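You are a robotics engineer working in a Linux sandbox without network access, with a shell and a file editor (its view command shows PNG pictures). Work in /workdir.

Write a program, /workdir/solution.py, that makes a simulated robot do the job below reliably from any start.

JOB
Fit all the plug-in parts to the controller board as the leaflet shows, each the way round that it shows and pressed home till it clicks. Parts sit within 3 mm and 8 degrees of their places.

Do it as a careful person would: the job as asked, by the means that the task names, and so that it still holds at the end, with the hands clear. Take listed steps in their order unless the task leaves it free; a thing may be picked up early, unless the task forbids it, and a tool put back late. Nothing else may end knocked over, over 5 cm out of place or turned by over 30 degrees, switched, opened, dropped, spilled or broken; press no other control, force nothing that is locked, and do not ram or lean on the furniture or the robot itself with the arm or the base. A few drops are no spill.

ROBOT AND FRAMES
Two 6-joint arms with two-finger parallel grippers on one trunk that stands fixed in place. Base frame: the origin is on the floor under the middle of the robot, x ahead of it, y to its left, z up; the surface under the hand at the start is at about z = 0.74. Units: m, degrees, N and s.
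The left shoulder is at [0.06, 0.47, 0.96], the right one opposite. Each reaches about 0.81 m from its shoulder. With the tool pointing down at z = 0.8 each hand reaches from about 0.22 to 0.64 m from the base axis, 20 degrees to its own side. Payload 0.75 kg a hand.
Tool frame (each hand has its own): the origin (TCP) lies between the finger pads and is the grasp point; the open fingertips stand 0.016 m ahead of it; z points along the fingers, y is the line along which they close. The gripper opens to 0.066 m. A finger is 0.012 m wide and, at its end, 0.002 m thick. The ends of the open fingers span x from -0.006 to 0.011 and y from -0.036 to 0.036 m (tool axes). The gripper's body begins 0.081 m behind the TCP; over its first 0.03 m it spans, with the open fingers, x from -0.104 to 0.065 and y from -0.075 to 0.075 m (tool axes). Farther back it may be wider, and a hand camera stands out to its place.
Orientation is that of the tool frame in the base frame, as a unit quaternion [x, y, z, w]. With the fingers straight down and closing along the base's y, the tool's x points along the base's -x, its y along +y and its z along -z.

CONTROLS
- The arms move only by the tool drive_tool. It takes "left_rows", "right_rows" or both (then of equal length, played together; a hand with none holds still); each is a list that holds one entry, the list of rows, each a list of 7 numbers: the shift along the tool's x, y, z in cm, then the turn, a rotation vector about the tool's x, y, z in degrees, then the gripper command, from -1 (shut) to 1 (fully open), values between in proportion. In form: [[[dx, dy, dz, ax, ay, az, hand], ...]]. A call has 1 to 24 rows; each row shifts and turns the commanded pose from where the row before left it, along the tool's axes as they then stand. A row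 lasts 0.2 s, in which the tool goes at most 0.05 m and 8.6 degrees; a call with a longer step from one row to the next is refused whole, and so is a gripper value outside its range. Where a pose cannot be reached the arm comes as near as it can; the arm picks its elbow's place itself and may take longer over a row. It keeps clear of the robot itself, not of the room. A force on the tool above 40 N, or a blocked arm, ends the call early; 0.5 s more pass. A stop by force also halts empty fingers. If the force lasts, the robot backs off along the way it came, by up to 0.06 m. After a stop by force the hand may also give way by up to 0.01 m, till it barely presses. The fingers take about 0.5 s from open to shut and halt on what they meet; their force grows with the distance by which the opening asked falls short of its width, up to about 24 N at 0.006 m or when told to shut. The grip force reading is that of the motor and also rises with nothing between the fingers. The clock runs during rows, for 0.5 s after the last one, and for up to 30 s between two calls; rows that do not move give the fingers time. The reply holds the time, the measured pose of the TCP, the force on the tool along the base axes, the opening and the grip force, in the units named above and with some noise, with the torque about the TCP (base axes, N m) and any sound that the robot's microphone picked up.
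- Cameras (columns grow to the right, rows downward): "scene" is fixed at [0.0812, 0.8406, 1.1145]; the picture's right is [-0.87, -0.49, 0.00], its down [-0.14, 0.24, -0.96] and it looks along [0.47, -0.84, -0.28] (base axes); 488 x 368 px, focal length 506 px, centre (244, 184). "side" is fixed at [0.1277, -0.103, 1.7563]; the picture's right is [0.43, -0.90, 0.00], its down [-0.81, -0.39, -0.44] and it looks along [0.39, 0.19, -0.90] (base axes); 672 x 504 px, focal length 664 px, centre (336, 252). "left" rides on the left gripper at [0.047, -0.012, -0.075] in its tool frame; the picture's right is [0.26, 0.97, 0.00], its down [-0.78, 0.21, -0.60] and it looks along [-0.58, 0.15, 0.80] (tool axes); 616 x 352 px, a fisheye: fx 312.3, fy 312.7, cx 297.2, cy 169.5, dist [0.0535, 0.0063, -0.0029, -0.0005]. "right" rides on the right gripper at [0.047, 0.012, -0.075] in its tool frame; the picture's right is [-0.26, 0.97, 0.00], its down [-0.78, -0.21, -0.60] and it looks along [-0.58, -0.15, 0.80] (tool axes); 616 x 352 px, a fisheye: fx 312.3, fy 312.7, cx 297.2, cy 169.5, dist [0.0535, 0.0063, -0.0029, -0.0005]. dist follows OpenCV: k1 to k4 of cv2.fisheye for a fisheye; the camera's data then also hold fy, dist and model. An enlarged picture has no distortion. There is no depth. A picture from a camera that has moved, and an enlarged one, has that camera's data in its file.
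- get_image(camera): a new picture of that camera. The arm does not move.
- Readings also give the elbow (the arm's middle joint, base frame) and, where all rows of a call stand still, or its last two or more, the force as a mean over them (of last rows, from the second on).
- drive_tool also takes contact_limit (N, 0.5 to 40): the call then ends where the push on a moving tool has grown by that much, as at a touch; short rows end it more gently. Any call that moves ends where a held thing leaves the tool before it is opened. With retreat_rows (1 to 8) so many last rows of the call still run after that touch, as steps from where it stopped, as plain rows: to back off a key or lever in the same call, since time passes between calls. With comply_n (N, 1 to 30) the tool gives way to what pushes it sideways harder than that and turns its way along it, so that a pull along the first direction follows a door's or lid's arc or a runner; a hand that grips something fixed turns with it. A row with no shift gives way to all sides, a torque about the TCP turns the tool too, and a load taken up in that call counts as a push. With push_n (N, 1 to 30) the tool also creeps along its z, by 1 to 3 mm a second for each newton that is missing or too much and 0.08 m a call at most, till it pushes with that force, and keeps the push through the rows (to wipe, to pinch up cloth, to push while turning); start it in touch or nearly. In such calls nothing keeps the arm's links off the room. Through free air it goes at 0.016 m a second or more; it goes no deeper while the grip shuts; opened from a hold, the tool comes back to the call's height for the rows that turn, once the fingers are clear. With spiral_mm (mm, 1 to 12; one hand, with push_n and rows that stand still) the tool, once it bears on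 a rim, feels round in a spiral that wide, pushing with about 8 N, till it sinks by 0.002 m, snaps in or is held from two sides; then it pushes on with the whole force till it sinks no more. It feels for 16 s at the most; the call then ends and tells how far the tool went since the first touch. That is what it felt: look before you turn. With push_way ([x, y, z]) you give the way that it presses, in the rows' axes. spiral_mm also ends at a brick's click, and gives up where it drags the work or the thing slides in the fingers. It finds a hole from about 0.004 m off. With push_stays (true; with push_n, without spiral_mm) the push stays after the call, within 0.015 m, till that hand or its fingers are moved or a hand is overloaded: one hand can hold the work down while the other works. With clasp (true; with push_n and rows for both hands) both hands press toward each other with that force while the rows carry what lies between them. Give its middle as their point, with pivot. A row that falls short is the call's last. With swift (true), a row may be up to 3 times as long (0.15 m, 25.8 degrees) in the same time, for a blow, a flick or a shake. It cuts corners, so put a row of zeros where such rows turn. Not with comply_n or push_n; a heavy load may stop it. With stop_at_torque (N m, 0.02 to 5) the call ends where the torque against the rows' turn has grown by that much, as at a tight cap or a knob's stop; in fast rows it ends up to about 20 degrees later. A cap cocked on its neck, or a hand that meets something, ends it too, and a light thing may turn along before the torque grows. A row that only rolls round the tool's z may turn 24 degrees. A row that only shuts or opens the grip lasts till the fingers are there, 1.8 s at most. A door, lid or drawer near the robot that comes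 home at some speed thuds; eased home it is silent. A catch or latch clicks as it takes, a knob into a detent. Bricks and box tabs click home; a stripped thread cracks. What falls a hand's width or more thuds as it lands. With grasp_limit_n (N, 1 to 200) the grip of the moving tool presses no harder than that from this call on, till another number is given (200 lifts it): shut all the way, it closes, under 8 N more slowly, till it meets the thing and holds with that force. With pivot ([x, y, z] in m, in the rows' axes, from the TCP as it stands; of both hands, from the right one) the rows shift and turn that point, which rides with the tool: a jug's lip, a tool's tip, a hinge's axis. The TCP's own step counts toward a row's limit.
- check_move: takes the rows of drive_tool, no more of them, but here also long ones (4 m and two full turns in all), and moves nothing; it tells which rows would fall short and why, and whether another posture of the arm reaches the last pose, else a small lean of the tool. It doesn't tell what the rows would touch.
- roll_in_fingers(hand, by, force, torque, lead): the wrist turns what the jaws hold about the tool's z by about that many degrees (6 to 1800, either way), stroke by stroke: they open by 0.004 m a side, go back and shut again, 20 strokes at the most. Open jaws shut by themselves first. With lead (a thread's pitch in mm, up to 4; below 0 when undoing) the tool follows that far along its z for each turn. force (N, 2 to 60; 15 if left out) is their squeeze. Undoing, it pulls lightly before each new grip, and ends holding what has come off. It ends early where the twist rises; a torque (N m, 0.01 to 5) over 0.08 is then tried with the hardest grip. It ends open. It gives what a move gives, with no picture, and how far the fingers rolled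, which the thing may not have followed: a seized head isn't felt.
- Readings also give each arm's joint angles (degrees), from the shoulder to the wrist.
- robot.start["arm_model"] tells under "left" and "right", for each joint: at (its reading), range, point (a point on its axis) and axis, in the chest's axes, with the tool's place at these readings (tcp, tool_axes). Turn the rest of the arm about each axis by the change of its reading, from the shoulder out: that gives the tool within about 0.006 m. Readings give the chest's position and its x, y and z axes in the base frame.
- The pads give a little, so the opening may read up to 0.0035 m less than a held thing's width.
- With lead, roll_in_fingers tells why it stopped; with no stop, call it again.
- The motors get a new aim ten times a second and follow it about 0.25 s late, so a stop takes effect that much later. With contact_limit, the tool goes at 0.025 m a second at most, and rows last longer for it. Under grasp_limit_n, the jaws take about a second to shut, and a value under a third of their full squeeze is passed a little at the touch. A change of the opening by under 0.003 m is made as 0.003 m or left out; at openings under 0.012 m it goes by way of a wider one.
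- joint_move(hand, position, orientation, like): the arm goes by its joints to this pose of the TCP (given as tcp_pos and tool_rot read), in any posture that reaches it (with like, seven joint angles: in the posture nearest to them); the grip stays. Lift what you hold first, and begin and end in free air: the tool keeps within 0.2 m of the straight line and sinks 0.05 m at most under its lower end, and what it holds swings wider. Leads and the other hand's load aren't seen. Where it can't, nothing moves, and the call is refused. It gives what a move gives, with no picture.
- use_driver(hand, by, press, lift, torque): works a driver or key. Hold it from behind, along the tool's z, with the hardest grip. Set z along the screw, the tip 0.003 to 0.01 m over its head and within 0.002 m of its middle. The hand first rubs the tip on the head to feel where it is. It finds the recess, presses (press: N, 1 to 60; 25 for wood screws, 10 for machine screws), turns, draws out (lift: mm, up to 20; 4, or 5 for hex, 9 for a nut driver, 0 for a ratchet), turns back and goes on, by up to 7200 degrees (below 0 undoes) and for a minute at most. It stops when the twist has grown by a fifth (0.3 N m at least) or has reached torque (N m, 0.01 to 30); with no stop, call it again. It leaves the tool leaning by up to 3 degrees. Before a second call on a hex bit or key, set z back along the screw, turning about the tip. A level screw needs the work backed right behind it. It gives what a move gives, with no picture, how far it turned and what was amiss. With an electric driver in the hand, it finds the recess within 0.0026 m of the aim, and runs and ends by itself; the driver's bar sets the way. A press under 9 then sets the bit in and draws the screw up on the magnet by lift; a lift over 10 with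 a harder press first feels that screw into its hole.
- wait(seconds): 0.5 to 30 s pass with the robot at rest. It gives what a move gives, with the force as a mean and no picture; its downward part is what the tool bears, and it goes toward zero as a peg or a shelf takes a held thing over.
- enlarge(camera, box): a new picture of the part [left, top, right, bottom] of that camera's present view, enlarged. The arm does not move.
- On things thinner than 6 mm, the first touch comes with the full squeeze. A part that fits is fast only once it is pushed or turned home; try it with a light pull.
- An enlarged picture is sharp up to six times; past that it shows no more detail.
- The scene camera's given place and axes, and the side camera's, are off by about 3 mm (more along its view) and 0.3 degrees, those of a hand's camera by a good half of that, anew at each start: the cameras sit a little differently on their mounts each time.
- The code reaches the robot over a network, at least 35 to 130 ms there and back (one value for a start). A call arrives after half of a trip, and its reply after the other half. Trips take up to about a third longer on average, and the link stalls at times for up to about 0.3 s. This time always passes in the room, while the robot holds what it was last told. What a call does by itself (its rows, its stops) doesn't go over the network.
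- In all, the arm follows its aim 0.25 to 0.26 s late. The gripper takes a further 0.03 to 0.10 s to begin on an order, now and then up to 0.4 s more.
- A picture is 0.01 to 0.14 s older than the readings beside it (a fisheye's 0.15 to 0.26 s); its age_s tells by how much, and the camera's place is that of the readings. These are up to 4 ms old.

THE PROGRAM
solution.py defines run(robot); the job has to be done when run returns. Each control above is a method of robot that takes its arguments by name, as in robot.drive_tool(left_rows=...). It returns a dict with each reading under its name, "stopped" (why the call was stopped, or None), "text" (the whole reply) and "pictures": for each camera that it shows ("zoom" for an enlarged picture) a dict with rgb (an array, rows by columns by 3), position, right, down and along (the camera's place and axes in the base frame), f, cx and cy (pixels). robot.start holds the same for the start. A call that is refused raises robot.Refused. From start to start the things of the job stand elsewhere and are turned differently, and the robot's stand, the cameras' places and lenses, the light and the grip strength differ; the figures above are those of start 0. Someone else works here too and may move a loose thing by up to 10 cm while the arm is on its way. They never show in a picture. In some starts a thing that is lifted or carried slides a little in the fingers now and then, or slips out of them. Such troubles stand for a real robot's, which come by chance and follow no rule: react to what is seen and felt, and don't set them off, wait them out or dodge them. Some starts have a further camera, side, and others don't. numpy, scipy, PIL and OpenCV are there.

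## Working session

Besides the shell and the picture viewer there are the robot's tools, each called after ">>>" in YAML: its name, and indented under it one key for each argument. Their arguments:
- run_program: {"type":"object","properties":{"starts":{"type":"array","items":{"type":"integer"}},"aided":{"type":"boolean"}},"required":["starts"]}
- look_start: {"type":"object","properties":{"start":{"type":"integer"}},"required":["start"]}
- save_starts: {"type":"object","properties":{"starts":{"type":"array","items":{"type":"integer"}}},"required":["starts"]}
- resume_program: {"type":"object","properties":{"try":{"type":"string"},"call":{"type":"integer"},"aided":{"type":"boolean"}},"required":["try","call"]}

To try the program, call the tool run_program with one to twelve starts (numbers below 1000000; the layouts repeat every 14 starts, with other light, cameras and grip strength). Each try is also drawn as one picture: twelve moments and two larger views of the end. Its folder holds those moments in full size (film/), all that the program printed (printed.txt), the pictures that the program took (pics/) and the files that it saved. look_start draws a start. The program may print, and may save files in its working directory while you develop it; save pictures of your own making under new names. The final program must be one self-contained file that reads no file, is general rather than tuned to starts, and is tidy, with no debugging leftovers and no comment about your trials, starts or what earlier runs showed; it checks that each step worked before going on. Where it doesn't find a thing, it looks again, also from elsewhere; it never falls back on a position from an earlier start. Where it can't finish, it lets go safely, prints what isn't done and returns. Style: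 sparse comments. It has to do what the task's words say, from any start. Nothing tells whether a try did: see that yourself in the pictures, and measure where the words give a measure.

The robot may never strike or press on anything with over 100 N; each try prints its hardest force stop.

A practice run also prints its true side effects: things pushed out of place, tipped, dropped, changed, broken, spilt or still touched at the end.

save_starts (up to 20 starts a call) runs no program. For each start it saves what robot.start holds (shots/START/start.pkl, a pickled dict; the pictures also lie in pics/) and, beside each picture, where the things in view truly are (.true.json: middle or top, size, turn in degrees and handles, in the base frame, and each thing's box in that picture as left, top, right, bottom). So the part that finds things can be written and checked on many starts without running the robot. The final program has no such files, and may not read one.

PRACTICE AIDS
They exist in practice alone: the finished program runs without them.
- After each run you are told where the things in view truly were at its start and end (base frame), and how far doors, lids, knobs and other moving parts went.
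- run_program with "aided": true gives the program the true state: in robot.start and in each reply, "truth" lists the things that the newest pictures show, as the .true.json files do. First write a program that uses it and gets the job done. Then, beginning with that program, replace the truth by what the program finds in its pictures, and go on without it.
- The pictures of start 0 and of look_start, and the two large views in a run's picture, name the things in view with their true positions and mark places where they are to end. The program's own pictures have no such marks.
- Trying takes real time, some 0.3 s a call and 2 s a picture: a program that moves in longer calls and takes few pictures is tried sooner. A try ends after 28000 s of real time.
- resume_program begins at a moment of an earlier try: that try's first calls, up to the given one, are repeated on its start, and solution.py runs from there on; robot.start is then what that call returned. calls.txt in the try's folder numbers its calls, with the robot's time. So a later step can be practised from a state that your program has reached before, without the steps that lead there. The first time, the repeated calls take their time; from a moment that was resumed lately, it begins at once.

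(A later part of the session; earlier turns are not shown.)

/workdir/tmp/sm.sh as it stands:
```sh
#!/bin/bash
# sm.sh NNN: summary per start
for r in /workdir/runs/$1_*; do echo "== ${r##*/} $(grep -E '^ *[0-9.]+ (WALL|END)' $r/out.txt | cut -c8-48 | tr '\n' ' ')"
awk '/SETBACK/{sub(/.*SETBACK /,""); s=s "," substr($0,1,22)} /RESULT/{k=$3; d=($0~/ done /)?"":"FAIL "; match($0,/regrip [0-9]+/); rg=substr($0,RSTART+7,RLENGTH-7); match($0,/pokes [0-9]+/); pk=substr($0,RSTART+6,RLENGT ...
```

>>> run_program:
  starts: [365,367,368,371,372,373,374,375,376,377]

```text
start 365: the program ran to its end; ended at 2507 s after 1399 calls; force stops 0; side effects: none; picture: runs/042_start365/film.png
truly, at the start (base frame, m): controller board middle [0.562, 0.027, 0.772], turned -90.0 degrees; red driver module middle [0.711, 0.335, 0.747], turned -16.0 degrees; heat sink middle [0.65, 0.409, 0.748], turned -34.0 degrees; green terminal plug middle [0.455, 0.256, 0.758], turned -69.0 degrees; purple driver module middle [0.517, 0.366, 0.759], turned -84.0 degrees; heat sink middle [0.528, 0.414, 0.747], turned 78.0 degrees; green terminal plug middle [0.436, 0.006, 0.758], turned 4.0 degrees; blue driver module middle [0.556, 0.249, 0.759], turned 116.0 degrees; heat sink middle [0.515, 0.228, 0.76], turned 152.0 degrees; green terminal plug middle [0.455, 0.337, 0.758], turned -72.0 degrees; yellow driver module middle [0.676, 0.227, 0.759], turned 158.0 degrees; heat sink middle [0.596, 0.251, 0.76], turned -119.0 degrees; green terminal plug middle [0.376, 0.343, 0.746], turned -98.0 degrees; teal processor module middle [0.561, -0.16, 0.759], turned -163.0 degrees; white regulator module middle [0.63, -0.268, 0.761], turned -88.0 degrees; orange relay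 middle [0.669, -0.15, 0.76], turned -5.0 degrees
truly, at the end (base frame, m): controller board middle [0.524, 0.05, 0.772], turned -93.0 degrees; red driver module middle [0.534, 0.129, 0.784], turned -92.0 degrees; heat sink middle [0.53, 0.089, 0.797], turned -92.0 degrees; green terminal plug middle [0.579, 0.087, 0.788], turned 87.0 degrees; purple driver module middle [0.532, 0.089, 0.784], turned -93.0 degrees; heat sink middle [0.526, 0.01, 0.797], turned 86.0 degrees; green terminal plug middle [0.577, 0.047, 0.788], turned -93.0 degrees; blue driver module middle [0.53, 0.049, 0.784], turned -93.0 degrees; heat sink middle [0.532, 0.13, 0.797], turned 87.0 degrees; green terminal plug middle [0.575, 0.007, 0.788], turned 87.0 degrees; yellow driver module middle [0.528, 0.009, 0.784], turned -93.0 degrees; heat sink middle [0.528, 0.05, 0.797], turned -93.0 degrees; green terminal plug middle [0.581, 0.127, 0.788], turned 88.0 degrees; teal processor module middle [0.484, 0.118, 0.784], turned -93.0 degrees; white regulator module middle [0.481, 0.053, 0.786], turned -92.0 degrees; orange relay middle [0.478, -0.032, 0.793], turned 87.0 degrees

start 367: the program ran to its end; ended at 2752 s after 1562 calls; force stops 1, the hardest at 42 N; side effects: none; picture: runs/042_start367/film.png
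truly, at the start (base frame, m): controller board middle [0.559, 0.03, 0.772], turned -90.0 degrees; red driver module middle [0.574, 0.295, 0.759], turned 77.0 degrees; heat sink middle [0.574, 0.399, 0.76], turned -180.0 degrees; green terminal plug middle [0.453, 0.348, 0.758], turned 111.0 degrees; purple driver module middle [0.645, 0.444, 0.747], turned -70.0 degrees; heat sink middle [0.672, 0.351, 0.76], turned 96.0 degrees; green terminal plug middle [0.453, 0.392, 0.758], turned -176.0 degrees; blue driver module middle [0.663, 0.246, 0.759], turned -100.0 degrees; heat sink middle [0.541, 0.169, 0.76], turned 106.0 degrees; green terminal plug middle [0.432, 0.298, 0.758], turned -155.0 degrees; yellow driver module middle [0.549, 0.227, 0.759], turned -100.0 degrees; heat sink middle [0.671, 0.21, 0.76], turned 127.0 degrees; green terminal plug middle [0.43, 0.149, 0.758], turned -105.0 degrees; teal processor module middle [0.638, -0.133, 0.759], turned -163.0 degrees; white regulator module middle [0.512, -0.23, 0.761], turned 83.0 degrees; orange relay middle [0.511, -0.153, 0.76], turned 129.0 degrees
truly, at the end (base frame, m): controller board middle [0.529, 0.015, 0.772], turned -88.0 degrees; red driver module middle [0.532, 0.095, 0.784], turned -88.0 degrees; heat sink middle [0.534, -0.025, 0.797], turned 93.0 degrees; green terminal plug middle [0.583, -0.024, 0.788], turned -88.0 degrees; purple driver module middle [0.533, 0.055, 0.784], turned -89.0 degrees; heat sink middle [0.531, 0.055, 0.797], turned 91.0 degrees; green terminal plug middle [0.582, 0.016, 0.788], turned 92.0 degrees; blue driver module middle [0.535, 0.015, 0.784], turned -89.0 degrees; heat sink middle [0.533, 0.015, 0.797], turned 92.0 degrees; green terminal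 plug middle [0.579, 0.096, 0.788], turned 91.0 degrees; yellow driver module middle [0.536, -0.025, 0.784], turned -88.0 degrees; heat sink middle [0.53, 0.095, 0.797], turned 93.0 degrees; green terminal plug middle [0.58, 0.056, 0.788], turned 91.0 degrees; teal processor module middle [0.484, 0.08, 0.784], turned -88.0 degrees; white regulator module middle [0.486, 0.016, 0.786], turned -87.0 degrees; orange relay middle [0.488, -0.07, 0.793], turned 91.0 degrees

start 368: the program ran to its end; ended at 2498 s after 1358 calls; force stops 0; side effects: none; picture: runs/042_start368/film.png
truly, at the start (base frame, m): controller board middle [0.576, 0.007, 0.772], turned -176.0 degrees; red driver module middle [0.64, 0.38, 0.759], turned 158.0 degrees; heat sink middle [0.594, 0.297, 0.76], turned 157.0 degrees; green terminal plug middle [0.448, 0.317, 0.758], turned 68.0 degrees; purple driver module middle [0.52, 0.34, 0.759], turned -111.0 degrees; heat sink middle [0.546, 0.255, 0.76], turned -127.0 degrees; green terminal plug middle [0.438, 0.147, 0.758], turned 21.0 degrees; blue driver module middle [0.637, 0.22, 0.759], turned 26.0 degrees; heat sink middle [0.515, 0.232, 0.76], turned 167.0 degrees; green terminal plug middle [0.482, 0.18, 0.758], turned 71.0 degrees; yellow driver module middle [0.674, 0.149, 0.759], turned -16.0 degrees; heat sink middle [0.613, 0.174, 0.76], turned -108.0 degrees; green terminal plug middle [0.437, -0.122, 0.758], turned -148.0 degrees; teal processor module middle [0.605, -0.141, 0.759], turned 18.0 degrees; white regulator module middle [0.52, -0.26, 0.761], turned 121.0 degrees; orange relay middle [0.526, -0.131, 0.76], turned 158.0 degrees
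truly, at the end (base frame, m): controller board middle [0.546, 0.026, 0.772], turned -178.0 degrees; red driver module middle [0.626, 0.023, 0.784], turned -178.0 degrees; heat sink middle [0.546, 0.022, 0.797], turned 3.0 degrees; green terminal plug middle [0.548, -0.027, 0.788], turned 2.0 degrees; purple driver module middle [0.586, 0.022, 0.784], turned -178.0 degrees; heat sink middle [0.586, 0.024, 0.797], turned -178.0 degrees; green terminal plug middle [0.628, -0.024, 0.788], turned 2.0 degrees; blue driver module middle [0.546, 0.02, 0.784], turned -178.0 degrees; heat sink middle [0.626, 0.025, 0.797], turned -178.0 degrees; green terminal plug middle [0.588, -0.026, 0.788], turned 2.0 degrees; yellow driver module middle [0.506, 0.018, 0.784], turned -177.0 degrees; heat sink middle [0.506, 0.02, 0.797], turned -177.0 degrees; green terminal plug middle [0.508, -0.029, 0.788], turned -177.0 degrees; teal processor module middle [0.611, 0.071, 0.784], turned -178.0 degrees; white regulator module middle [0.546, 0.069, 0.786], turned -179.0 degrees; orange relay middle [0.46, 0.066, 0.793], turned 2.0 degrees

start 371: the program ran to its end; ended at 2474 s after 1385 calls; force stops 0; side effects: none; picture: runs/042_start371/film.png
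truly, at the start (base frame, m): controller board middle [0.559, 0.03, 0.772], turned -90.0 degrees; red driver module middle [0.658, 0.39, 0.759], turned 28.0 degrees; heat sink middle [0.593, 0.383, 0.76], turned -84.0 degrees; green terminal plug middle [0.422, 0.42, 0.75], turned -179.0 degrees; purple driver module middle [0.518, 0.274, 0.759], turned -160.0 degrees; heat sink middle [0.545, 0.348, 0.76], turned 107.0 degrees; green terminal plug middle [0.45, 0.336, 0.758], turned 109.0 degrees; blue driver module middle [0.612, 0.253, 0.759], turned 22.0 degrees; heat sink middle [0.559, 0.218, 0.76], turned -162.0 degrees; green terminal plug middle [0.423, 0.281, 0.758], turned -30.0 degrees; yellow driver module middle [0.632, 0.19, 0.759], turned -90.0 degrees; heat sink middle [0.68, 0.141, 0.76], turned -48.0 degrees; green terminal plug middle [0.447, 0.045, 0.758], turned -31.0 degrees; teal processor module middle [0.621, -0.176, 0.759], turned 83.0 degrees; white regulator module middle [0.623, -0.376, 0.749], turned 44.0 degrees; orange relay middle [0.672, 0.108, 0.76], turned -173.0 degrees
truly, at the end (base frame, m): controller board middle [0.525, 0.046, 0.772], turned -90.0 degrees; red driver module middle [0.532, 0.126, 0.784], turned -90.0 degrees; heat sink middle [0.53, 0.126, 0.797], turned -90.0 degrees; green terminal plug middle [0.578, 0.006, 0.788], turned -90.0 degrees; purple driver module middle [0.531, 0.086, 0.784], turned -90.0 degrees; heat sink middle [0.529, 0.046, 0.797], turned 90.0 degrees; green terminal plug middle [0.578, 0.086, 0.788], turned 90.0 degrees; blue driver module middle [0.531, 0.046, 0.784], turned -89.0 degrees; heat sink middle [0.529, 0.006, 0.797], turned -91.0 degrees; green terminal plug middle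 [0.578, 0.126, 0.788], turned 90.0 degrees; yellow driver module middle [0.531, 0.006, 0.784], turned -90.0 degrees; heat sink middle [0.529, 0.086, 0.797], turned -91.0 degrees; green terminal plug middle [0.578, 0.046, 0.788], turned -89.0 degrees; teal processor module middle [0.482, 0.113, 0.784], turned -90.0 degrees; white regulator module middle [0.482, 0.048, 0.786], turned -90.0 degrees; orange relay middle [0.482, -0.038, 0.793], turned 89.0 degrees

start 372: the program ran to its end; ended at 2705 s after 1498 calls; force stops 0; side effects: none; picture: runs/042_start372/film.png
truly, at the start (base frame, m): controller board middle [0.537, 0.021, 0.772], turned 133.0 degrees; red driver module middle [0.732, 0.369, 0.747], turned -10.0 degrees; heat sink middle [0.602, 0.295, 0.76], turned -86.0 degrees; green terminal plug middle [0.436, 0.315, 0.758], turned -56.0 degrees; purple driver module middle [0.706, 0.283, 0.751], turned -5.0 degrees; heat sink middle [0.603, 0.379, 0.76], turned -92.0 degrees; green terminal plug middle [0.393, 0.399, 0.746], turned -141.0 degrees; blue driver module middle [0.632, 0.245, 0.759], turned -90.0 degrees; heat sink middle [0.531, 0.247, 0.76], turned -6.0 degrees; green terminal plug middle [0.423, 0.208, 0.758], turned 123.0 degrees; yellow driver module middle [0.707, 0.218, 0.747], turned -26.0 degrees; heat sink middle [0.513, 0.215, 0.76], turned 1.0 degrees; green terminal plug middle [0.459, 0.389, 0.758], turned 169.0 degrees; teal processor module middle [0.649, -0.163, 0.759], turned -61.0 degrees; white regulator module middle [0.596, -0.227, 0.761], turned 136.0 degrees; orange relay middle [0.554, -0.157, 0.76], turned 6.0 degrees
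truly, at the end (base frame, m): controller board middle [0.508, 0.046, 0.772], turned 134.0 degrees; red driver module middle [0.559, -0.016, 0.784], turned 134.0 degrees; heat sink middle [0.56, -0.015, 0.797], turned -46.0 degrees; green terminal plug middle [0.442, 0.038, 0.788], turned -47.0 degrees; purple driver module middle [0.531, 0.013, 0.784], turned 134.0 degrees; heat sink middle [0.478, 0.072, 0.797], turned 133.0 degrees; green terminal plug middle [0.497, -0.02, 0.788], turned -47.0 degrees; blue driver module middle [0.504, 0.042, 0.784], turned 134.0 degrees; heat sink middle [0.505, 0.043, 0.797], turned -46.0 degrees; green terminal plug middle [0.525, -0.049, 0.788], turned -47.0 degrees; yellow driver module middle [0.476, 0.071, 0.784], turned 134.0 degrees; heat sink middle [0.533, 0.014, 0.797], turned -45.0 degrees; green terminal plug middle [0.47, 0.009, 0.788], turned -46.0 degrees; teal processor module middle [0.585, 0.027, 0.784], turned 133.0 degrees; white regulator module middle [0.541, 0.074, 0.786], turned 133.0 degrees; orange relay middle [0.481, 0.136, 0.793], turned 134.0 degrees

start 373: the program ran to its end; ended at 2380 s after 1313 calls; force stops 0; side effects: none; picture: runs/042_start373/film.png
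truly, at the start (base frame, m): controller board middle [0.576, 0.049, 0.772], turned -178.0 degrees; red driver module middle [0.575, 0.305, 0.759], turned 111.0 degrees; heat sink middle [0.666, 0.384, 0.76], turned 178.0 degrees; green terminal plug middle [0.466, 0.27, 0.758], turned 155.0 degrees; purple driver module middle [0.626, 0.376, 0.759], turned 102.0 degrees; heat sink middle [0.514, 0.256, 0.76], turned -130.0 degrees; green terminal plug middle [0.348, 0.356, 0.746], turned -147.0 degrees; blue driver module middle [0.586, -0.084, 0.759], turned -174.0 degrees; heat sink middle [0.649, 0.192, 0.76], turned -1.0 degrees; green terminal plug middle [0.425, 0.238, 0.758], turned -165.0 degrees; yellow driver module middle [0.602, 0.176, 0.759], turned 73.0 degrees; heat sink middle [0.606, 0.239, 0.76], turned -170.0 degrees; green terminal plug middle [0.435, 0.319, 0.758], turned 171.0 degrees; teal processor module middle [0.559, -0.151, 0.759], turned 6.0 degrees; white regulator module middle [0.721, -0.211, 0.749], turned 171.0 degrees; orange relay middle [0.502, -0.12, 0.76], turned 133.0 degrees
truly, at the end (base frame, m): controller board middle [0.541, 0.066, 0.772], turned -174.0 degrees; red driver module middle [0.621, 0.068, 0.784], turned -174.0 degrees; heat sink middle [0.542, 0.062, 0.797], turned -174.0 degrees; green terminal plug middle [0.586, 0.017, 0.788], turned 6.0 degrees; purple driver module middle [0.582, 0.064, 0.784], turned -174.0 degrees; heat sink middle [0.502, 0.058, 0.797], turned -174.0 degrees; green terminal plug middle [0.626, 0.021, 0.788], turned 6.0 degrees; blue driver module middle [0.542, 0.06, 0.784], turned -174.0 degrees; heat sink middle [0.621, 0.07, 0.797], turned 5.0 degrees; green terminal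 plug middle [0.507, 0.009, 0.788], turned 6.0 degrees; yellow driver module middle [0.502, 0.056, 0.784], turned -174.0 degrees; heat sink middle [0.582, 0.066, 0.797], turned -174.0 degrees; green terminal plug middle [0.546, 0.013, 0.788], turned 6.0 degrees; teal processor module middle [0.603, 0.115, 0.784], turned -174.0 degrees; white regulator module middle [0.539, 0.109, 0.786], turned -174.0 degrees; orange relay middle [0.453, 0.1, 0.793], turned -173.0 degrees

start 374: the program ran to its end; ended at 2438 s after 1374 calls; force stops 0; side effects: none; picture: runs/042_start374/film.png
truly, at the start (base frame, m): controller board middle [0.559, 0.03, 0.772], turned -90.0 degrees; red driver module middle [0.677, 0.281, 0.759], turned 168.0 degrees; heat sink middle [0.627, 0.288, 0.76], turned -77.0 degrees; green terminal plug middle [0.452, 0.076, 0.758], turned -51.0 degrees; purple driver module middle [0.633, 0.348, 0.759], turned 100.0 degrees; heat sink middle [0.587, 0.385, 0.76], turned -73.0 degrees; green terminal plug middle [0.462, 0.172, 0.758], turned -177.0 degrees; blue driver module middle [0.632, 0.245, 0.759], turned -90.0 degrees; heat sink middle [0.586, 0.191, 0.76], turned 78.0 degrees; green terminal plug middle [0.423, 0.001, 0.758], turned -126.0 degrees; yellow driver module middle [0.668, 0.193, 0.759], turned -18.0 degrees; heat sink middle [0.509, 0.199, 0.76], turned -61.0 degrees; green terminal plug middle [0.453, 0.263, 0.758], turned 148.0 degrees; teal processor module middle [0.531, -0.124, 0.759], turned -170.0 degrees; white regulator module middle [0.585, -0.236, 0.761], turned 59.0 degrees; orange relay middle [0.684, 0.109, 0.76], turned 145.0 degrees
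truly, at the end (base frame, m): controller board middle [0.525, 0.024, 0.772], turned -88.0 degrees; red driver module middle [0.529, 0.104, 0.784], turned -88.0 degrees; heat sink middle [0.527, 0.104, 0.797], turned -88.0 degrees; green terminal plug middle [0.579, -0.015, 0.788], turned -88.0 degrees; purple driver module middle [0.53, 0.064, 0.784], turned -89.0 degrees; heat sink middle [0.53, -0.016, 0.797], turned -90.0 degrees; green terminal plug middle [0.576, 0.105, 0.788], turned 91.0 degrees; blue driver module middle [0.531, 0.024, 0.784], turned -88.0 degrees; heat sink middle [0.529, 0.024, 0.797], turned 90.0 degrees; green terminal plug middle [0.578, 0.025, 0.788], turned 91.0 degrees; yellow driver module middle [0.532, -0.016, 0.784], turned -88.0 degrees; heat sink middle [0.528, 0.064, 0.797], turned -89.0 degrees; green terminal plug middle [0.577, 0.065, 0.788], turned 92.0 degrees; teal processor module middle [0.48, 0.089, 0.784], turned -88.0 degrees; white regulator module middle [0.482, 0.025, 0.786], turned -88.0 degrees; orange relay middle [0.484, -0.061, 0.793], turned 92.0 degrees

start 375: the program ran to its end; ended at 2567 s after 1419 calls; force stops 1, the hardest at 40 N; side effects: none; picture: runs/042_start375/film.png
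truly, at the start (base frame, m): controller board middle [0.577, 0.017, 0.772], turned 3.0 degrees; red driver module middle [0.727, 0.351, 0.747], turned -16.0 degrees; heat sink middle [0.693, 0.409, 0.748], turned -93.0 degrees; green terminal plug middle [0.491, 0.256, 0.758], turned -160.0 degrees; purple driver module middle [0.575, 0.396, 0.759], turned 28.0 degrees; heat sink middle [0.507, 0.306, 0.76], turned -167.0 degrees; green terminal plug middle [0.393, 0.387, 0.746], turned 0.0 degrees; blue driver module middle [0.59, 0.205, 0.759], turned -87.0 degrees; heat sink middle [0.515, 0.21, 0.76], turned 54.0 degrees; green terminal plug middle [0.495, 0.157, 0.758], turned 111.0 degrees; yellow driver module middle [0.607, 0.16, 0.759], turned 171.0 degrees; heat sink middle [0.669, 0.166, 0.76], turned -151.0 degrees; green terminal plug middle [0.432, 0.004, 0.758], turned 11.0 degrees; teal processor module middle [0.675, -0.169, 0.759], turned -81.0 degrees; white regulator module middle [0.54, -0.27, 0.761], turned -104.0 degrees; orange relay middle [0.615, -0.09, 0.76], turned 169.0 degrees
truly, at the end (base frame, m): controller board middle [0.539, 0.029, 0.772], turned 1.0 degrees; red driver module middle [0.458, 0.033, 0.784], turned 1.0 degrees; heat sink middle [0.579, 0.033, 0.797], turned -178.0 degrees; green terminal plug middle [0.497, 0.081, 0.788], turned 1.0 degrees; purple driver module middle [0.498, 0.034, 0.784], turned 1.0 degrees; heat sink middle [0.458, 0.031, 0.797], turned 1.0 degrees; green terminal plug middle [0.457, 0.08, 0.788], turned 2.0 degrees; blue driver module middle [0.538, 0.035, 0.784], turned 1.0 degrees; heat sink middle [0.538, 0.033, 0.797], turned 1.0 degrees; green terminal plug middle [0.537, 0.082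, 0.788], turned 2.0 degrees; yellow driver module middle [0.578, 0.036, 0.784], turned 1.0 degrees; heat sink middle [0.498, 0.032, 0.797], turned -178.0 degrees; green terminal plug middle [0.577, 0.083, 0.788], turned 2.0 degrees; teal processor module middle [0.473, -0.016, 0.784], turned 1.0 degrees; white regulator module middle [0.537, -0.014, 0.786], turned 1.0 degrees; orange relay middle [0.624, -0.012, 0.792], turned 2.0 degrees

start 376: the program ran to its end; ended at 2577 s after 1403 calls; force stops 0; side effects: none; picture: runs/042_start376/film.png
truly, at the start (base frame, m): controller board middle [0.55, -0.009, 0.772], turned 173.0 degrees; red driver module middle [0.708, 0.265, 0.747], turned -51.0 degrees; heat sink middle [0.52, 0.299, 0.76], turned 27.0 degrees; green terminal plug middle [0.446, 0.301, 0.758], turned -97.0 degrees; purple driver module middle [0.527, 0.361, 0.759], turned -22.0 degrees; heat sink middle [0.602, 0.286, 0.76], turned 84.0 degrees; green terminal plug middle [0.265, 0.347, 0.746], turned 0.0 degrees; blue driver module middle [0.515, 0.122, 0.759], turned -16.0 degrees; heat sink middle [0.579, 0.229, 0.76], turned -101.0 degrees; green terminal plug middle [0.441, 0.116, 0.758], turned 106.0 degrees; yellow driver module middle [0.589, 0.141, 0.759], turned 167.0 degrees; heat sink middle [0.528, 0.186, 0.76], turned 105.0 degrees; green terminal plug middle [0.45, 0.154, 0.758], turned 165.0 degrees; teal processor module middle [0.52, -0.162, 0.759], turned 29.0 degrees; white regulator module middle [0.723, -0.269, 0.749], turned -160.0 degrees; orange relay middle [0.58, -0.172, 0.76], turned -177.0 degrees
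truly, at the end (base frame, m): controller board middle [0.518, -0.023, 0.772], turned 172.0 degrees; red driver module middle [0.596, -0.041, 0.784], turned 172.0 degrees; heat sink middle [0.556, -0.033, 0.797], turned -10.0 degrees; green terminal plug middle [0.589, -0.087, 0.788], turned -8.0 degrees; purple driver module middle [0.556, -0.035, 0.784], turned 172.0 degrees; heat sink middle [0.478, -0.021, 0.797], turned 172.0 degrees; green terminal plug middle [0.47, -0.07, 0.788], turned -7.0 degrees; blue driver module middle [0.517, -0.029, 0.784], turned 172.0 degrees; heat sink middle [0.517, -0.027, 0.797], turned 171.0 degrees; green terminal plug middle [0.55, -0.082, 0.788], turned -8.0 degrees; yellow driver module middle [0.477, -0.023, 0.784], turned 172.0 degrees; heat sink middle [0.596, -0.039, 0.797], turned -8.0 degrees; green terminal plug middle [0.51, -0.076, 0.788], turned -8.0 degrees; teal processor module middle [0.59, 0.01, 0.785], turned 171.0 degrees; white regulator module middle [0.526, 0.019, 0.786], turned 172.0 degrees; orange relay middle [0.44, 0.031, 0.793], turned 172.0 degrees

start 377: the program ran to its end; ended at 2554 s after 1437 calls; force stops 0; side effects: none; picture: runs/042_start377/film.png
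truly, at the start (base frame, m): controller board middle [0.559, 0.03, 0.772], turned -90.0 degrees; red driver module middle [0.533, 0.394, 0.759], turned 131.0 degrees; heat sink middle [0.573, 0.313, 0.76], turned -24.0 degrees; green terminal plug middle [0.447, 0.145, 0.758], turned 106.0 degrees; purple driver module middle [0.686, 0.402, 0.754], turned -38.0 degrees; heat sink middle [0.605, 0.389, 0.76], turned -137.0 degrees; green terminal plug middle [0.424, 0.079, 0.758], turned 144.0 degrees; blue driver module middle [0.678, 0.16, 0.759], turned 140.0 degrees; heat sink middle [0.54, 0.232, 0.76], turned 145.0 degrees; green terminal plug middle [0.382, -0.024, 0.75], turned -107.0 degrees; yellow driver module middle [0.668, 0.074, 0.759], turned 94.0 degrees; heat sink middle [0.601, 0.174, 0.76], turned -75.0 degrees; green terminal plug middle [0.44, 0.239, 0.758], turned -117.0 degrees; teal processor module middle [0.51, -0.116, 0.759], turned -10.0 degrees; white regulator module middle [0.588, -0.296, 0.761], turned -77.0 degrees; orange relay middle [0.688, -0.179, 0.76], turned -88.0 degrees
truly, at the end (base frame, m): controller board middle [0.526, 0.042, 0.772], turned -90.0 degrees; red driver module middle [0.532, 0.122, 0.784], turned -90.0 degrees; heat sink middle [0.53, 0.042, 0.797], turned -90.0 degrees; green terminal plug middle [0.579, 0.082, 0.788], turned -90.0 degrees; purple driver module middle [0.532, 0.082, 0.784], turned -91.0 degrees; heat sink middle [0.53, 0.002, 0.797], turned 90.0 degrees; green terminal plug middle [0.578, 0.002, 0.788], turned -90.0 degrees; blue driver module middle [0.532, 0.042, 0.784], turned -90.0 degrees; heat sink middle [0.53, 0.082, 0.797], turned -91.0 degrees; green terminal plug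 middle [0.579, 0.042, 0.788], turned -90.0 degrees; yellow driver module middle [0.532, 0.002, 0.784], turned -90.0 degrees; heat sink middle [0.53, 0.122, 0.797], turned 89.0 degrees; green terminal plug middle [0.579, 0.122, 0.788], turned 89.0 degrees; teal processor module middle [0.483, 0.109, 0.784], turned -90.0 degrees; white regulator module middle [0.483, 0.044, 0.786], turned -90.0 degrees; orange relay middle [0.482, -0.042, 0.793], turned 90.0 degrees
```

```bash
cd /workdir; cp solution.py tmp/solution_042.py; tmp/sm.sh 042 260; grep -hE "!!" runs/042_*/out.txt | grep -v "snap" | cut -c8-110 | sort | uniq -c | sort -rn | head -20; cat runs/042_*/printed.txt | head
```

```text
== 042_start365 END cpu 295.67 MB 299 WALL 5521 {'joint_move': (2, 3), 'drive_t 
0:82 1:67 2:75 3:149r1 4:79 5:80 6:117 
  7@1228 292s r1 p0,it does not go in
8:143r1 9:81 10:110p1 11:131p1 12:122 13:78 14:72 15:133 16:79 17:79 ,the fingers did not ge
== 042_start367 END cpu 294.74 MB 304 WALL 6933 {'joint_move': (5, 6), 'drive_t 
0:78 1:204r1 2:155p1 3:71 4:104 5:86 6:163 7:121p1 
  8@1479 291s r0 p0,the right arm was stop,FELL642.4-126.3
9:72 10:185 11:234p2 12:176r1 13:83 14:92 15:202r1p1 16:148r1 17:72 
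== 042_start368 END cpu 280.43 MB 293 WALL 4762 {'joint_move': (2, 4), 'drive_t 
0:82 1:70 2:187r1p1 3:138r1 4:107 5:79 6:122 7:82 8:160r1 9:173r1 10:172p1 11:125 12:129 13:159p1 14:108 15:117p1 16:80 17:85 
== 042_start371 END cpu 275.74 MB 302 WALL 5010 {'joint_move': (2, 3), 'drive_t 
0:88 1:84 2:71 3:89 4:97 5:152 6:78 7:81 8:148r1 9:183 10:182r1p1 11:130p1 12:189r1p1 13:81 14:80 15:146r1 16:152p1 17:90 
== 042_start372 END cpu 282.50 MB 292 WALL 4256 {'joint_move': (3, 4), 'drive_t 
0:247r1p1 1:178p1 
  2@897 264s r1 p0,the left arm was stopp,FELL512.650.8
3:160p1 4:122 5:82 6:99 7:71 8:150r1 9:90 10:116 11:131 12:97 13:149r1 14:136r1 15:174p1 16:73 17:145 
== 042_start373 END cpu 253.76 MB 293 WALL 5171 {'joint_move': (3, 4), 'drive_t 
0:96 1:107 2:203r1p1 3:73 4:138p1 5:75 6:71 7:133 8:202r1p1 9:165 10:127p1 11:115 12:123 13:158r1 14:76 15:76 16:76 17:73 
== 042_start374 END cpu 280.79 MB 303 WALL 4590 {'joint_move': (2, 3), 'drive_t 
0:150r1 1:146r1 2:89 3:81 4:111 5:68 6:117p1 7:85 8:145r1 9:189r1p1 10:127p1 11:128p1 12:186 13:82 14:128p1 15:87 16:148r1 17:70 
== 042_start375 END cpu 286.25 MB 305 WALL 4909 {'joint_move': (3, 3), 'drive_t 
0:199r1 1:68 2:81 3:171r1 4:119 5:68 6:111p1 7:113p1 8:141p1 9:80 
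  10@1680 163s r0 p0,the fingers did not ge
11:132p1 12:160p1 13:152p1 14:68 15:72 16:137r1 17:85 
== 042_start376 END cpu 333.99 MB 288 WALL 4358 {'joint_move': (2, 3), 'drive_t 
0:137 1:125r1 2:183r1p1 3:75 4:139r1 5:84 6:125r1 7:112 8:159r1 9:161 10:170 11:110 12:148 13:146r1 14:120 15:139r1 16:145p1 17:72 
== 042_start377 END cpu 271.74 MB 292 WALL 5022 {'joint_move': (2, 3), 'drive_t 
0:74 1:111p1 2:136r1 3:196r1p1 4:76 5:106 6:76 7:113 8:167r1 9:78 10:134p1 11:225 12:91 13:75 14:144r1 15:167p1 16:81 17:79 
      1 !! right None stopped in row 1 (right hand): the held thing left the tool; the commanded pose is now th
      1 !! left None stopped in row 9 (left hand): the held thing left the tool; the commanded pose is now the 
      1 !! left None stopped in row 3 (left hand): the force on the tool passed its limit at 42 N (the readings
      1 !! left None stopped in row 3 (left hand): the force on the tool passed its limit at 40 N (the readings
```

View /workdir/runs/042_start375/film.png

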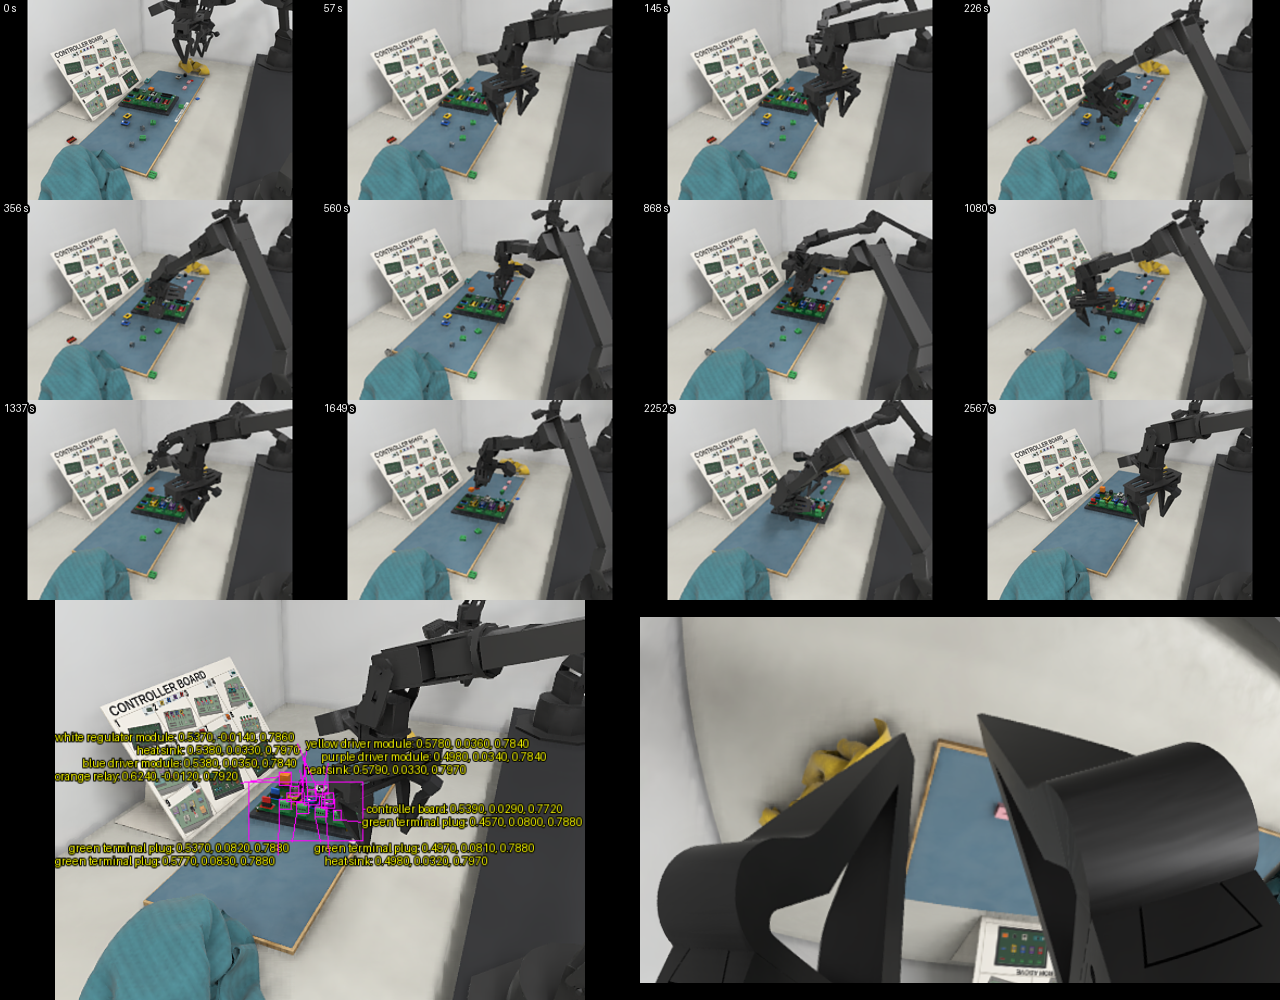

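```bash
cd /workdir && cat mk.sh && cat lint.py && wc -l src/*.py && grep -n "trace(\|note(\|MB()" src/*.py | wc -l && cat exp/devfull.py
```

```text
#!/bin/bash
cd /workdir; cat src/base.py src/vision.py src/models.py src/search.py src/hand.py src/arm.py src/plan.py src/table.py src/work.py src/job.py "$@" > /workdir/solution.py && python3 -m py_compile /workdir/solution.py
import symtable,builtins,ast,sys
src=open('/workdir/solution.py').read(); t=symtable.symtable(src,'s','exec')
top={s.get_name() for s in t.get_symbols() if s.is_assigned() or s.is_imported() or s.is_namespace()}|set(dir(builtins))
used=set()
def walk(t):
    for s in t.get_symbols():
        if s.is_global() and s.is_referenced():
            used.add(s.get_name())
            if s.get_name() not in top: print('undefined',s.get_name(),'in',t.get_name())
        if t.get_type()=='function' and s.is_local() and not s.is_referenced() and not s.is_parameter() and s.get_name()!='_' and not s.is_cell() if hasattr(s,'is_cell') else False: print('unused local',s.get_name(),t.get_name())
    for c in t.get_children(): walk(c)
walk(t)
tree=ast.parse(src); attrs={n.attr for n in ast.walk(tree) if isinstance(n,ast.Attribute) and isinstance(n.ctx,ast.Load)}; names={n.id for n in ast.walk(tree) if isinstance(n,ast.Name) and isinstance(n.ctx,ast.Load)}
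print('unused:',sorted(n for n in top-set(dir(builtins))-names if n!='run'),[n.name for c in ast.walk(tree) if isinstance(c,ast.ClassDef) for n in c.body if isinstance(n,ast.FunctionDef) and n.name not in attrs and n.name[:2]!='__'],
  sorted({n.attr for n in ast.walk(tree) if isinstance(n,ast.Attribute) and isinstance(n.ctx,ast.Store)}-attrs))
   331 src/arm.py
   166 src/base.py
    75 src/hand.py
   561 src/job.py
   104 src/models.py
   350 src/plan.py
   192 src/search.py
   188 src/table.py
   302 src/vision.py
   347 src/work.py
  2616 total
39


import pickle, time, traceback, os
np.set_printoptions(precision=2, suppress=True, linewidth=200)
LOG, OUT, NOW = [], open('out.txt', 'w', buffering=1), [0.0]
NAME = {id(BOARD): 'board', **{id(s): k for k, s in SHAPES.items()}}
f1 = lambda a: ' '.join('%.1f' % x for x in a)
def out(*a): OUT.write('%6.1f ' % NOW[0] + ' '.join('%.2f' % x if isinstance(x, (float, np.floating)) else str(x) for x in a) + '\n')
def rel(S, T): D = inv(S) @ T; return f1(np.concatenate([D[:3, 3] * 1e3, rotvec(D) / RAD]))
def dump(d):
    with open('log.pk', 'ab') as f: pickle.dump(d, f)
def trace(tag, view, items=(), *notes, **more):
    NOW.append(0); out('#%d' % (len(NOW) - 2), tag, view.arm.name, *notes)
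    rgb = np.clip(view.raw + 0.5, 0, 255).astype(np.uint8)
    dump(dict(kind='pic', balanced=1, tag=tag, jpg=cv2.imencode('.jpg', rgb, [1, 95])[1], f=view.f, c=view.centre, pose=view.pose.copy(), tool=view.arm.pose,
              width=view.arm.width, arm=view.arm.name, items=[(NAME.get(id(s)), T) for s, T in items], t=NOW[0], notes=notes, **more))
_read = Arm.read
def _r(s, reply):
    _read(s, reply); NOW[0] = reply['time']
    if reply.get('stopped') or reply.get('heard'): out('!!', s.name, reply.get('heard'), (reply.get('stopped') or '')[:150])
    extra = ' | '.join(l for l in reply['text'].split('\n') if l and 'joints allow' not in l and not l.startswith(('time', 'left_', 'right_', 'chest', 'heard', 'truth')))
    if extra and not reply.get('stopped') and extra[:25] not in TEXTS[-1:]: TEXTS.append(extra[:25]); out('TEXT', s.name, extra[:300])
TEXTS = []
Arm.read = _r
_vinit = View.__init__
def _v(s, rgb, *a): _vinit(s, rgb, *a); s.raw = rgb
View.__init__ = _v
note = out
def _radial(s, v):
    o = unit((s.goal - s.arm.chain.shoulder) * (X + Y)); return np.array([o, np.cross(Z, o), Z]) @ np.array(v) * 1e3
Press.radial = _radial
_trace = trace
def trace(tag, views, *a, **k):
    for v in views if isinstance(views, list) else [views]: _trace(tag, v, *a, **k)
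import resource, ctypes
ctypes.CDLL('libc.so.6').mallopt(-3, 1 << 20); ctypes.CDLL('libc.so.6').mallopt(-1, 1 << 21)
MB = lambda: resource.getrusage(resource.RUSAGE_SELF).ru_maxrss // 1024
_run = run
def run(robot):
    try: _run(robot)
    except Exception: out(traceback.format_exc()); print(traceback.format_exc()[-600:])
    out('END cpu', time.process_time(), 'MB', MB())
WALL, T0, LIMIT = {}, time.time(), 165 * 60
class Overtime(BaseException): pass
_call = Arm.call
def _c(s, control, **k):
    if time.time() - T0 > LIMIT: raise Overtime()
    t, t0 = time.time(), NOW[0]
    r = _call(s, control, **k)
    w = WALL.setdefault(control, [0, 0.0]); w[0] += 1; w[1] += time.time() - t
    return r
Arm.call = _c
_survey = Workplace.survey
def _s(s, *a):
    out('SURVEY'); _survey(s, *a)
Workplace.survey = _s
_fill = Job.fill
def _f(s, place):
    t, w = NOW[0], time.time()
    _fill(s, place)
    out('RESULT', s.places.index(place), place.kind, 'done' if place.done else 'FAILED ' + place.trouble, 'clicked', place.clicked, 'fail', place.failures, 'regrip', place.regrips, 'pokes', place.pokes, 'sim', int(NOW[0] - t), 'wall', int(time.time() - w))
Job.fill = _f
_run2 = run
def run(robot):
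    try: _run2(robot)
    except Overtime: out('OVERTIME')
    out('WALL', int(time.time() - T0), {k: (n, int(t)) for k, (n, t) in WALL.items()})
```

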